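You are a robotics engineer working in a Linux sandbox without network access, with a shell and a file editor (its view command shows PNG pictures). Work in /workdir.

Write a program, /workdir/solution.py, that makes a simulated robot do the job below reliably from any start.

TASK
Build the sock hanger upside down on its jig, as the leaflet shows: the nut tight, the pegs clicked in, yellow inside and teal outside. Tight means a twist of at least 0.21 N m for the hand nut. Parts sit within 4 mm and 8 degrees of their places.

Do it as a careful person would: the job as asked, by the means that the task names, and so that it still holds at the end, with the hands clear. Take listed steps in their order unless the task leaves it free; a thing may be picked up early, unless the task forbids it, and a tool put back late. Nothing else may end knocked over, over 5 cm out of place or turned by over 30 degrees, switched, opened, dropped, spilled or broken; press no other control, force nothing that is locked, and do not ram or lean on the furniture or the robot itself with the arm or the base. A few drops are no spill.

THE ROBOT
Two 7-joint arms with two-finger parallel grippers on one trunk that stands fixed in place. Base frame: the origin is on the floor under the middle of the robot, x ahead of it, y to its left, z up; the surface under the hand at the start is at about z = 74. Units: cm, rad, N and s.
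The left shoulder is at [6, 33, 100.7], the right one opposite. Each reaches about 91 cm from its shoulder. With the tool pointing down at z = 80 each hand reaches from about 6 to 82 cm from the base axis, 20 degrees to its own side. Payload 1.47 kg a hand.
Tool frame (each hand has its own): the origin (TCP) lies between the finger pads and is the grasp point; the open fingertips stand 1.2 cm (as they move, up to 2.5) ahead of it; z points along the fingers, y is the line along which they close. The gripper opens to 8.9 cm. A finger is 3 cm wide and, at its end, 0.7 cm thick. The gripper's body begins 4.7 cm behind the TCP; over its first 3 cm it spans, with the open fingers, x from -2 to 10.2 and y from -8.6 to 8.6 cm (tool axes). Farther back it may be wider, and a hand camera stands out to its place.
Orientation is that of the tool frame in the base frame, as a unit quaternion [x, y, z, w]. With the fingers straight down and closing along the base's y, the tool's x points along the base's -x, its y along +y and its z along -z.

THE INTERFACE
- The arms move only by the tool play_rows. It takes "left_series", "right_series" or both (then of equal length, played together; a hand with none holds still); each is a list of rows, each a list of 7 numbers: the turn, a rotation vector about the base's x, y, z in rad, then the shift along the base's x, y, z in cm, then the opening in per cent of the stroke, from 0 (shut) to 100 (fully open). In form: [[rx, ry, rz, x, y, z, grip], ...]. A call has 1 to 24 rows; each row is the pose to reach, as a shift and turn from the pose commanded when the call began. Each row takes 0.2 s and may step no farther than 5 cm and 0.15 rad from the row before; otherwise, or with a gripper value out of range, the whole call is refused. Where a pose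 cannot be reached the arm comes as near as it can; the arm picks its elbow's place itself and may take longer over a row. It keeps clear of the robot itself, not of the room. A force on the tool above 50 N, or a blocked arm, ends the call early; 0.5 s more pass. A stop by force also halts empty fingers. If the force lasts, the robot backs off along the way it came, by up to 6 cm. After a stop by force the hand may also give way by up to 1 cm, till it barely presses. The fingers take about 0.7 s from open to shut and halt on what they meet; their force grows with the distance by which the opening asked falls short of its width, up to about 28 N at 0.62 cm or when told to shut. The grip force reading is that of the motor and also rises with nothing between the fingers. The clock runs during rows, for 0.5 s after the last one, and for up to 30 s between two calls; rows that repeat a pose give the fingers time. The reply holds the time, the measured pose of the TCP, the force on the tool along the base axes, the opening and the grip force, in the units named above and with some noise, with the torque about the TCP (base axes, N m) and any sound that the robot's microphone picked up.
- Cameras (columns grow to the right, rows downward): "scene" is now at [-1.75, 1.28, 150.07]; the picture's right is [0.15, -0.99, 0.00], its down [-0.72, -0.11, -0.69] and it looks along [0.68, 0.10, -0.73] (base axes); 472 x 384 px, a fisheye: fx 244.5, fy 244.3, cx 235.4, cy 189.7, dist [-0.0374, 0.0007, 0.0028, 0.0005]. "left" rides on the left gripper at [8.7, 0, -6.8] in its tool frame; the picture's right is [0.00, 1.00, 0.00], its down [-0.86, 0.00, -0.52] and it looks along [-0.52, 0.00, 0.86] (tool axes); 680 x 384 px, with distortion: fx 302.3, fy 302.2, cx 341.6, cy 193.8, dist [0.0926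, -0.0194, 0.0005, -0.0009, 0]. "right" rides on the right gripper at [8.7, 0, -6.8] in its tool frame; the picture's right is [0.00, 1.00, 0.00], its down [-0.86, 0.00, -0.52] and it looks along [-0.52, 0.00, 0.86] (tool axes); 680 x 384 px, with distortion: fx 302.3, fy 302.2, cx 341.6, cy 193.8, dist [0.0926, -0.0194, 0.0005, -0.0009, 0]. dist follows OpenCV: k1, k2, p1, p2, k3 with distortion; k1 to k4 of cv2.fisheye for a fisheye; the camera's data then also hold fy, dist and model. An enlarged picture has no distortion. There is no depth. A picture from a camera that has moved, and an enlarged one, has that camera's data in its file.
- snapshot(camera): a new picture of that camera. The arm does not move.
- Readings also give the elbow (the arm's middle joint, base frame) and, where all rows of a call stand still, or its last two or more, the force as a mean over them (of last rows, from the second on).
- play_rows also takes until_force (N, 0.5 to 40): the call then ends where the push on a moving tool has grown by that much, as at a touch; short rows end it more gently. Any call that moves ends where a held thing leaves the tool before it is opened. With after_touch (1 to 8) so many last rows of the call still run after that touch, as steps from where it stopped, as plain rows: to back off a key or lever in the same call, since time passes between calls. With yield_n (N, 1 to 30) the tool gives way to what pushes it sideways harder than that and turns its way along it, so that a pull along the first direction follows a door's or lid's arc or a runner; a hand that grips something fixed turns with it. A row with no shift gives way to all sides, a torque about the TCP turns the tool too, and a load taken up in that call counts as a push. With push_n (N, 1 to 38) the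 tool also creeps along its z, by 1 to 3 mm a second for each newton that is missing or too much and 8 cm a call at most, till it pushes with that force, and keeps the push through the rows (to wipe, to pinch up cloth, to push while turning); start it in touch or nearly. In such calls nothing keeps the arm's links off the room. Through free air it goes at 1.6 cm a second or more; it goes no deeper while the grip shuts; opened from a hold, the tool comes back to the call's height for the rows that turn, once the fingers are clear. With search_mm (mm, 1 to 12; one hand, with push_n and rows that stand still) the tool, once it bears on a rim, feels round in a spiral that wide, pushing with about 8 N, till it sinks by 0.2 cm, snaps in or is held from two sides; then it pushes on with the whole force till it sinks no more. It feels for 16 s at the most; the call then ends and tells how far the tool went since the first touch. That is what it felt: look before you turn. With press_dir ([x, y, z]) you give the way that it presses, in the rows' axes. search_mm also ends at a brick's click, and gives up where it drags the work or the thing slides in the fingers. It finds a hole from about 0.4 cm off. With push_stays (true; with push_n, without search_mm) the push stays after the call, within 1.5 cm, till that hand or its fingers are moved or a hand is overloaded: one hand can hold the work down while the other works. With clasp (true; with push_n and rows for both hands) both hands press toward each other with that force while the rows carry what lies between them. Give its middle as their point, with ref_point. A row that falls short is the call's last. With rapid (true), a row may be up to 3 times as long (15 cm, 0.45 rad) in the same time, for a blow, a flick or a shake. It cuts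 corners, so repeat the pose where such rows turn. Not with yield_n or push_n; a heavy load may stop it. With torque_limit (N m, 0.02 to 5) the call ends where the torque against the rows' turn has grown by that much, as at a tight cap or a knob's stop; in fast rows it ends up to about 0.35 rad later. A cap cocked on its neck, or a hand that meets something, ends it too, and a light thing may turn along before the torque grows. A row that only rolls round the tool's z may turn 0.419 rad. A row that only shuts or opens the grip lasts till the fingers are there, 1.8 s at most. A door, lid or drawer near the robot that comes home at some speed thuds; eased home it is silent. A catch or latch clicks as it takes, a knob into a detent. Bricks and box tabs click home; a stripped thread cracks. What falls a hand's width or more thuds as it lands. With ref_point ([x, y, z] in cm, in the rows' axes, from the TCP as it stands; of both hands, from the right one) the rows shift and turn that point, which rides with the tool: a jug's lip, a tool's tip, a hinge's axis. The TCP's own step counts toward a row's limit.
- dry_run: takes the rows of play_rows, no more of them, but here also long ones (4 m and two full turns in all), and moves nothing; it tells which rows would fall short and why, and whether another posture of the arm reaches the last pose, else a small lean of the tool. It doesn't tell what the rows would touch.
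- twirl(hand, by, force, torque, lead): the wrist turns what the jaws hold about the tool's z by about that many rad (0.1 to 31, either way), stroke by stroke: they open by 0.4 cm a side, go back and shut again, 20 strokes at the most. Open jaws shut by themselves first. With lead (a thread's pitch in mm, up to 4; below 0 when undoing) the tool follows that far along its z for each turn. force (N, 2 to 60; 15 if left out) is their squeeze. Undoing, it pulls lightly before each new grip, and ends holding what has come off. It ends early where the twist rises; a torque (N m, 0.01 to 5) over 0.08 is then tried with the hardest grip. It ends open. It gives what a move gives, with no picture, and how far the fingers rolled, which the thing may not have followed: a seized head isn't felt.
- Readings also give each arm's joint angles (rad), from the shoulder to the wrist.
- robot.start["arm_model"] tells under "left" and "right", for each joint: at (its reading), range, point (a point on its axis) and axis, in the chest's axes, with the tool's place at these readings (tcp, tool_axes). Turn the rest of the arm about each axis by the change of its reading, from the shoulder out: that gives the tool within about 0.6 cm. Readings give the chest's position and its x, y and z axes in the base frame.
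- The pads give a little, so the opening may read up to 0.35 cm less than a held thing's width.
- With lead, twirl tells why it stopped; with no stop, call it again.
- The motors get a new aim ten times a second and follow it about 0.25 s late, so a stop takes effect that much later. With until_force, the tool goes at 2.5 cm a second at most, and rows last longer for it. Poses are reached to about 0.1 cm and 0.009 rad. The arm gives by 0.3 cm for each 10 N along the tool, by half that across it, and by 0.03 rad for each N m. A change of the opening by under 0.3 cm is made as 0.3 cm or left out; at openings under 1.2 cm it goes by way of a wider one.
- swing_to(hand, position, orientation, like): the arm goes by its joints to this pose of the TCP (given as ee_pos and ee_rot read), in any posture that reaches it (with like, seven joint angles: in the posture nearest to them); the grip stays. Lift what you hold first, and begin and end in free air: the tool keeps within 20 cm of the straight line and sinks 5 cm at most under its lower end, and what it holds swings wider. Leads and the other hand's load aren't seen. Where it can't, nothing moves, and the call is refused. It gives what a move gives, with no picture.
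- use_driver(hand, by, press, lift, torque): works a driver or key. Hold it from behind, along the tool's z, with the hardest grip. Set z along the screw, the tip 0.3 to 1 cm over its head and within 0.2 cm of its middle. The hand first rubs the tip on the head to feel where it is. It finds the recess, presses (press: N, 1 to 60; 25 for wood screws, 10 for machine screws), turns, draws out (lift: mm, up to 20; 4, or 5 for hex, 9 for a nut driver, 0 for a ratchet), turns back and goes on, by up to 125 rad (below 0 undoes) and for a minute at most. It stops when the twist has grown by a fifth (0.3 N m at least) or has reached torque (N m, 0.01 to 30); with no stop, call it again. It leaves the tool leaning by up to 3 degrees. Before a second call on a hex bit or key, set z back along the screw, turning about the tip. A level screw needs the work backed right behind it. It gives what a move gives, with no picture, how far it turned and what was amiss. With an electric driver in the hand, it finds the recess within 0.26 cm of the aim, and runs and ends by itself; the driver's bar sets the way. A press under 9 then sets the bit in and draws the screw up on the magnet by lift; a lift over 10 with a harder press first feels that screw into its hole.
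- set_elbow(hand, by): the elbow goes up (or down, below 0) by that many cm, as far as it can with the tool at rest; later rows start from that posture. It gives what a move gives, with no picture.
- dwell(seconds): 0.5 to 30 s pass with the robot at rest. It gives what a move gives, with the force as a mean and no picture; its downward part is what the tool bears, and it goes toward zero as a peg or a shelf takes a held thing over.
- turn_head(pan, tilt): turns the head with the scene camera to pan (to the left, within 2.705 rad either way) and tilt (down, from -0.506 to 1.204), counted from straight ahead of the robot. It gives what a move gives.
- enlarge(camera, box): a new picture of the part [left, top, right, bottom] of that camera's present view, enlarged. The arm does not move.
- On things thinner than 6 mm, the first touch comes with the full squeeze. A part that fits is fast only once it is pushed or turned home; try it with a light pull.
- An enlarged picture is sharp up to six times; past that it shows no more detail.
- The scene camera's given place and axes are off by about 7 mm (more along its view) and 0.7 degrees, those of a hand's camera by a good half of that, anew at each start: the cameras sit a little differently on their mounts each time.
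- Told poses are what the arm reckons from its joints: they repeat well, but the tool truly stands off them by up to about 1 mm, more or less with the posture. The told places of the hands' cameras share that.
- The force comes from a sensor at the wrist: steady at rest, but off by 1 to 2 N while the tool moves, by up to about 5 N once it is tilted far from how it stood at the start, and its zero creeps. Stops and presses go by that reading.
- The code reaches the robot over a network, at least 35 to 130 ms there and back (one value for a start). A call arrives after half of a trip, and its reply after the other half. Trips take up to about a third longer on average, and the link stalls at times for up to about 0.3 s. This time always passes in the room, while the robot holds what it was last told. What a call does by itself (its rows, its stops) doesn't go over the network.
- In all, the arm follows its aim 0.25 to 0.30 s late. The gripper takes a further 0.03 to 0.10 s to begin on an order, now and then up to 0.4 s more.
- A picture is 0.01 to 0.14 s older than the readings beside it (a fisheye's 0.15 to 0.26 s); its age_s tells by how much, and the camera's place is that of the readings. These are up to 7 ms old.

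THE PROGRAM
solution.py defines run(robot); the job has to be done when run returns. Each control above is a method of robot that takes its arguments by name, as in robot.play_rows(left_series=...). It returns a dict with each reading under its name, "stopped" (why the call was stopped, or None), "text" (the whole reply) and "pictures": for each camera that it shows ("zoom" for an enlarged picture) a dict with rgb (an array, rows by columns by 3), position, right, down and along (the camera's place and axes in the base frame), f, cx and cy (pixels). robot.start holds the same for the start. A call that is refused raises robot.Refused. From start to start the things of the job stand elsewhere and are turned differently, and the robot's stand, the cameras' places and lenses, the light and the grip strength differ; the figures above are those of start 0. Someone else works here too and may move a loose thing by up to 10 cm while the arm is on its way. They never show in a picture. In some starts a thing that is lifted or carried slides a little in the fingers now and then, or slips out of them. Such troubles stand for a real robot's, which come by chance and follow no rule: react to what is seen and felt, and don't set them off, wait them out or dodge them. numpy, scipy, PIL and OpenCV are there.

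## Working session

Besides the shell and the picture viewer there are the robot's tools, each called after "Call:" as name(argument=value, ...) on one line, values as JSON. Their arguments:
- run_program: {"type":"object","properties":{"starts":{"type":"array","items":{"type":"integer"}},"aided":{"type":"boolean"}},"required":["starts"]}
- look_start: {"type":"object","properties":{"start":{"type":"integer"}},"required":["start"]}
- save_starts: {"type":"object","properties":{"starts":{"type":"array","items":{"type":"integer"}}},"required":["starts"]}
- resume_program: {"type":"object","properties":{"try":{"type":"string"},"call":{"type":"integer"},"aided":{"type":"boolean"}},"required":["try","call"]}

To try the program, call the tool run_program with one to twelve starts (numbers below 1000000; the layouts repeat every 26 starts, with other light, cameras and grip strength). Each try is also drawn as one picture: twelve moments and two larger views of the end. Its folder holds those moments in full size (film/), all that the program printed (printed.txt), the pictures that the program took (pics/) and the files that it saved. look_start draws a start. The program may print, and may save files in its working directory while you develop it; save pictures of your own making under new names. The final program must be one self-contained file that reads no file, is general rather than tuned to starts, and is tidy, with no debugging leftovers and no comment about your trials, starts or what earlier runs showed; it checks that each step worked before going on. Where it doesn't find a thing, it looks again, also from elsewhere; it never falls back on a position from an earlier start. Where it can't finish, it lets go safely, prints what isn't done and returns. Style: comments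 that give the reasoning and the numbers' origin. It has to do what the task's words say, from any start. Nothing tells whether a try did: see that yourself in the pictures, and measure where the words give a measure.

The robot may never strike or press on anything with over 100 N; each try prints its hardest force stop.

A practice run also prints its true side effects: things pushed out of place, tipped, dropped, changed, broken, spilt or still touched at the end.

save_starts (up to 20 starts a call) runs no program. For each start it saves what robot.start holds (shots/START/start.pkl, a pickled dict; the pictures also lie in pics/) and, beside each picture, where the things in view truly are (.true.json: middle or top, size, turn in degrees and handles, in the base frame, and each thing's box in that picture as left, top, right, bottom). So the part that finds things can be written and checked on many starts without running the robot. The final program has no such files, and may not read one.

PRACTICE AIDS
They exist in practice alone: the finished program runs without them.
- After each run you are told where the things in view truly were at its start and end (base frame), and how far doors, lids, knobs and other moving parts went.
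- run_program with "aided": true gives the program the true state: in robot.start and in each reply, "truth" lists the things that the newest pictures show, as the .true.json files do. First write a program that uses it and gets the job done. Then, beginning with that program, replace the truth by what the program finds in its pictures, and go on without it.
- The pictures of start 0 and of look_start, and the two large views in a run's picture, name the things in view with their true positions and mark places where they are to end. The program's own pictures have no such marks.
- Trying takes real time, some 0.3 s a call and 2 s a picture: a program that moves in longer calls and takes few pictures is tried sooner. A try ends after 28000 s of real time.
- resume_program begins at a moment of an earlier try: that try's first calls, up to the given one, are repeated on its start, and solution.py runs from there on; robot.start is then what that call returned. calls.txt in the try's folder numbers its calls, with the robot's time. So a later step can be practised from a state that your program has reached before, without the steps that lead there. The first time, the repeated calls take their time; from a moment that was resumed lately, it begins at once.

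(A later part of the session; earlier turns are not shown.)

View /workdir/my/last050.png

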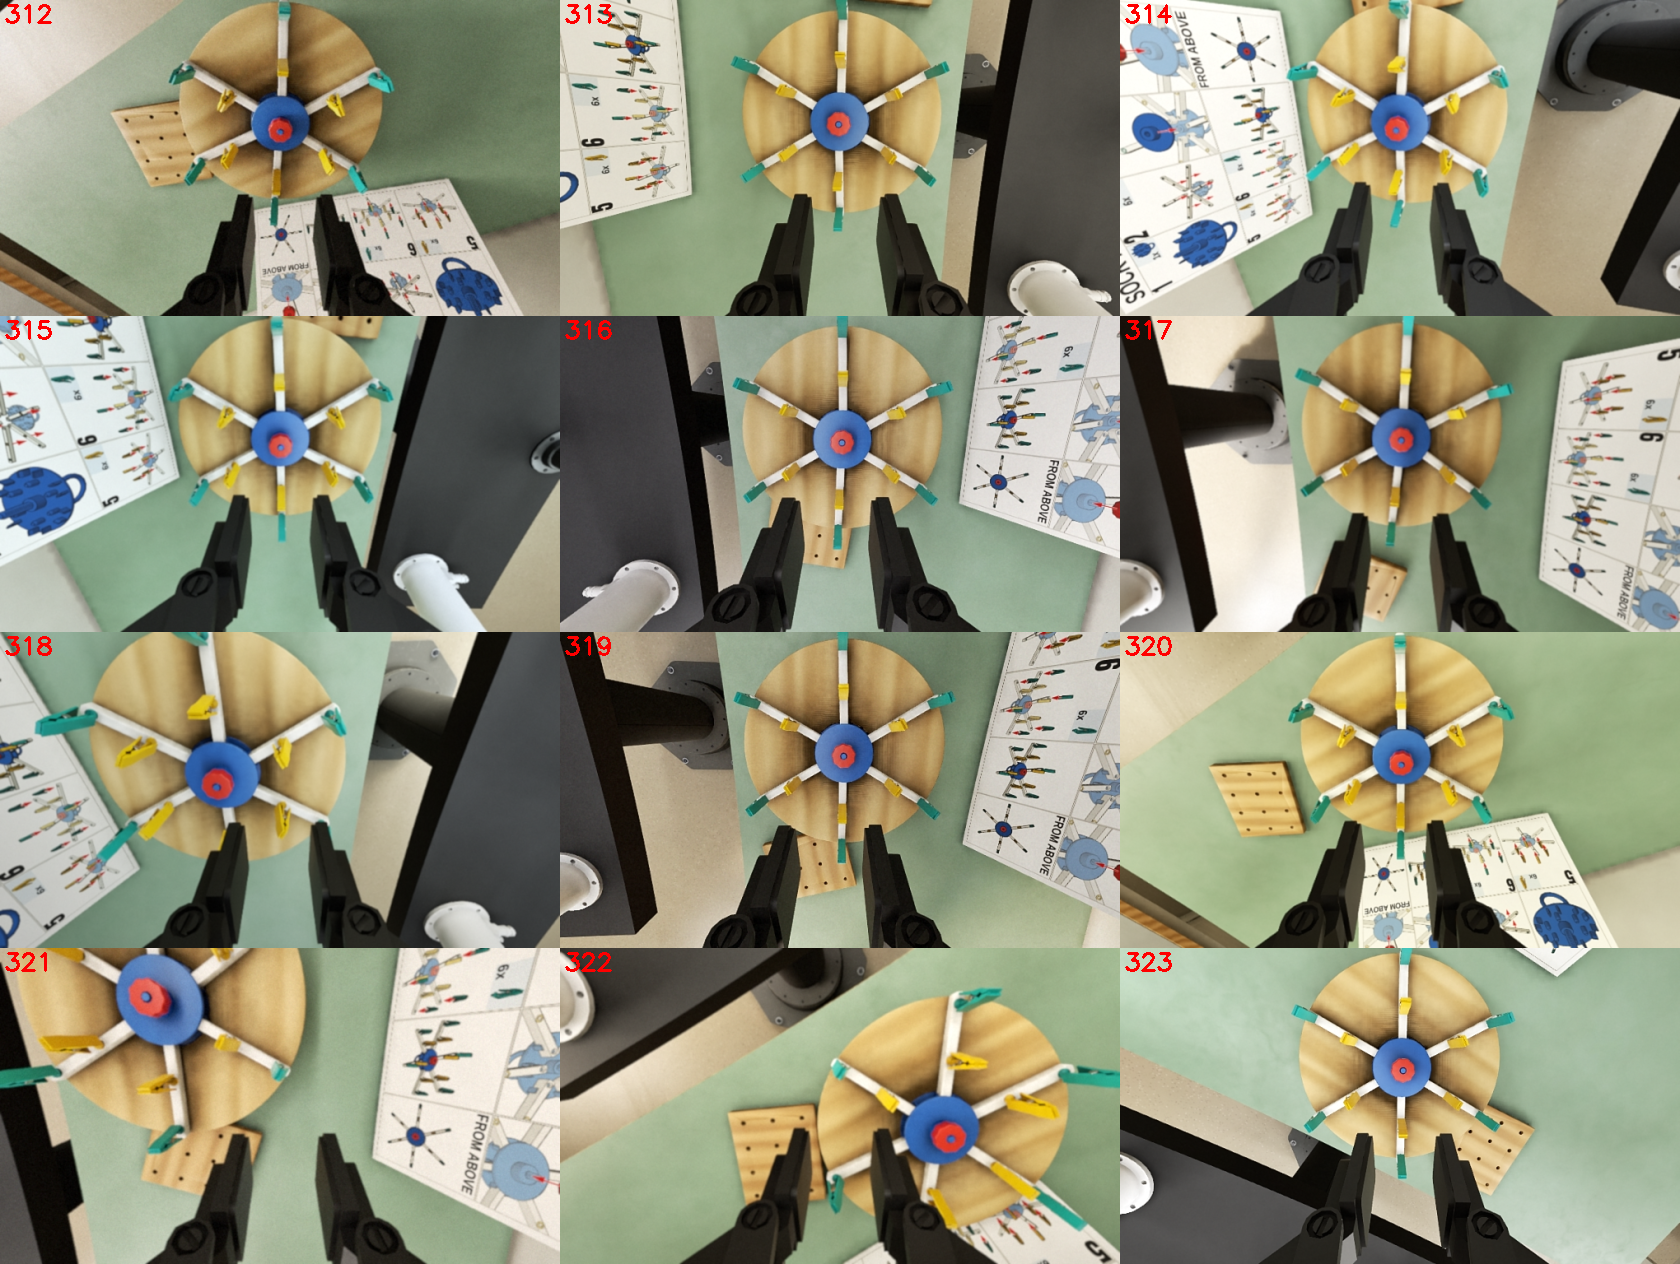

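View /workdir/my/ends_313_318.png

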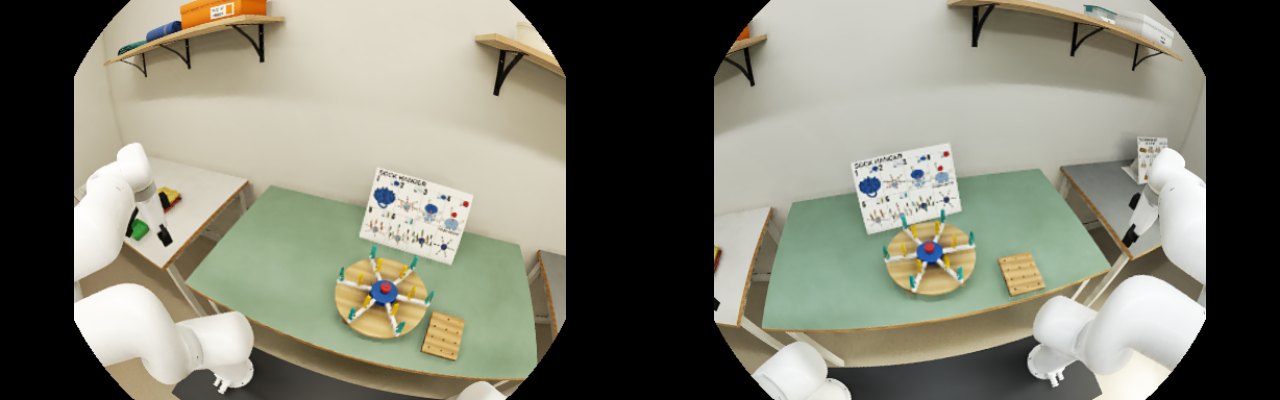

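View /workdir/my/mont.png

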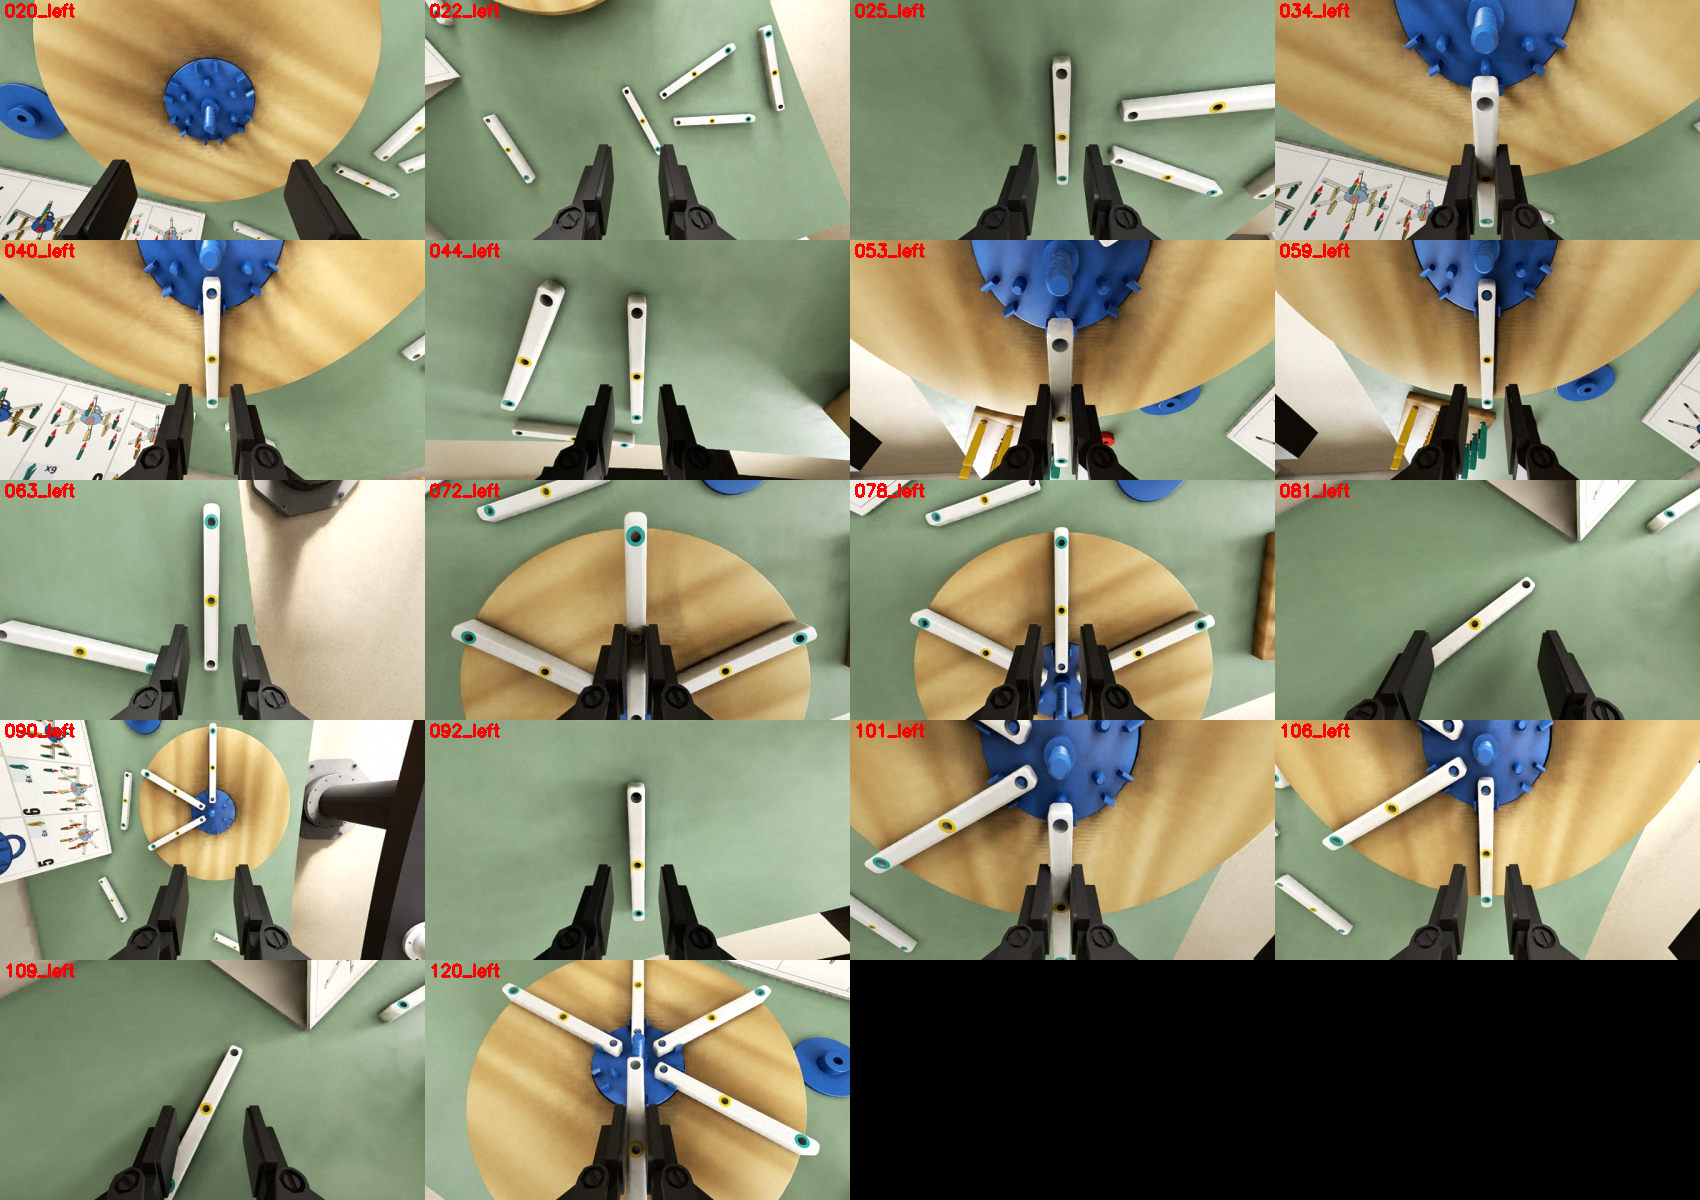

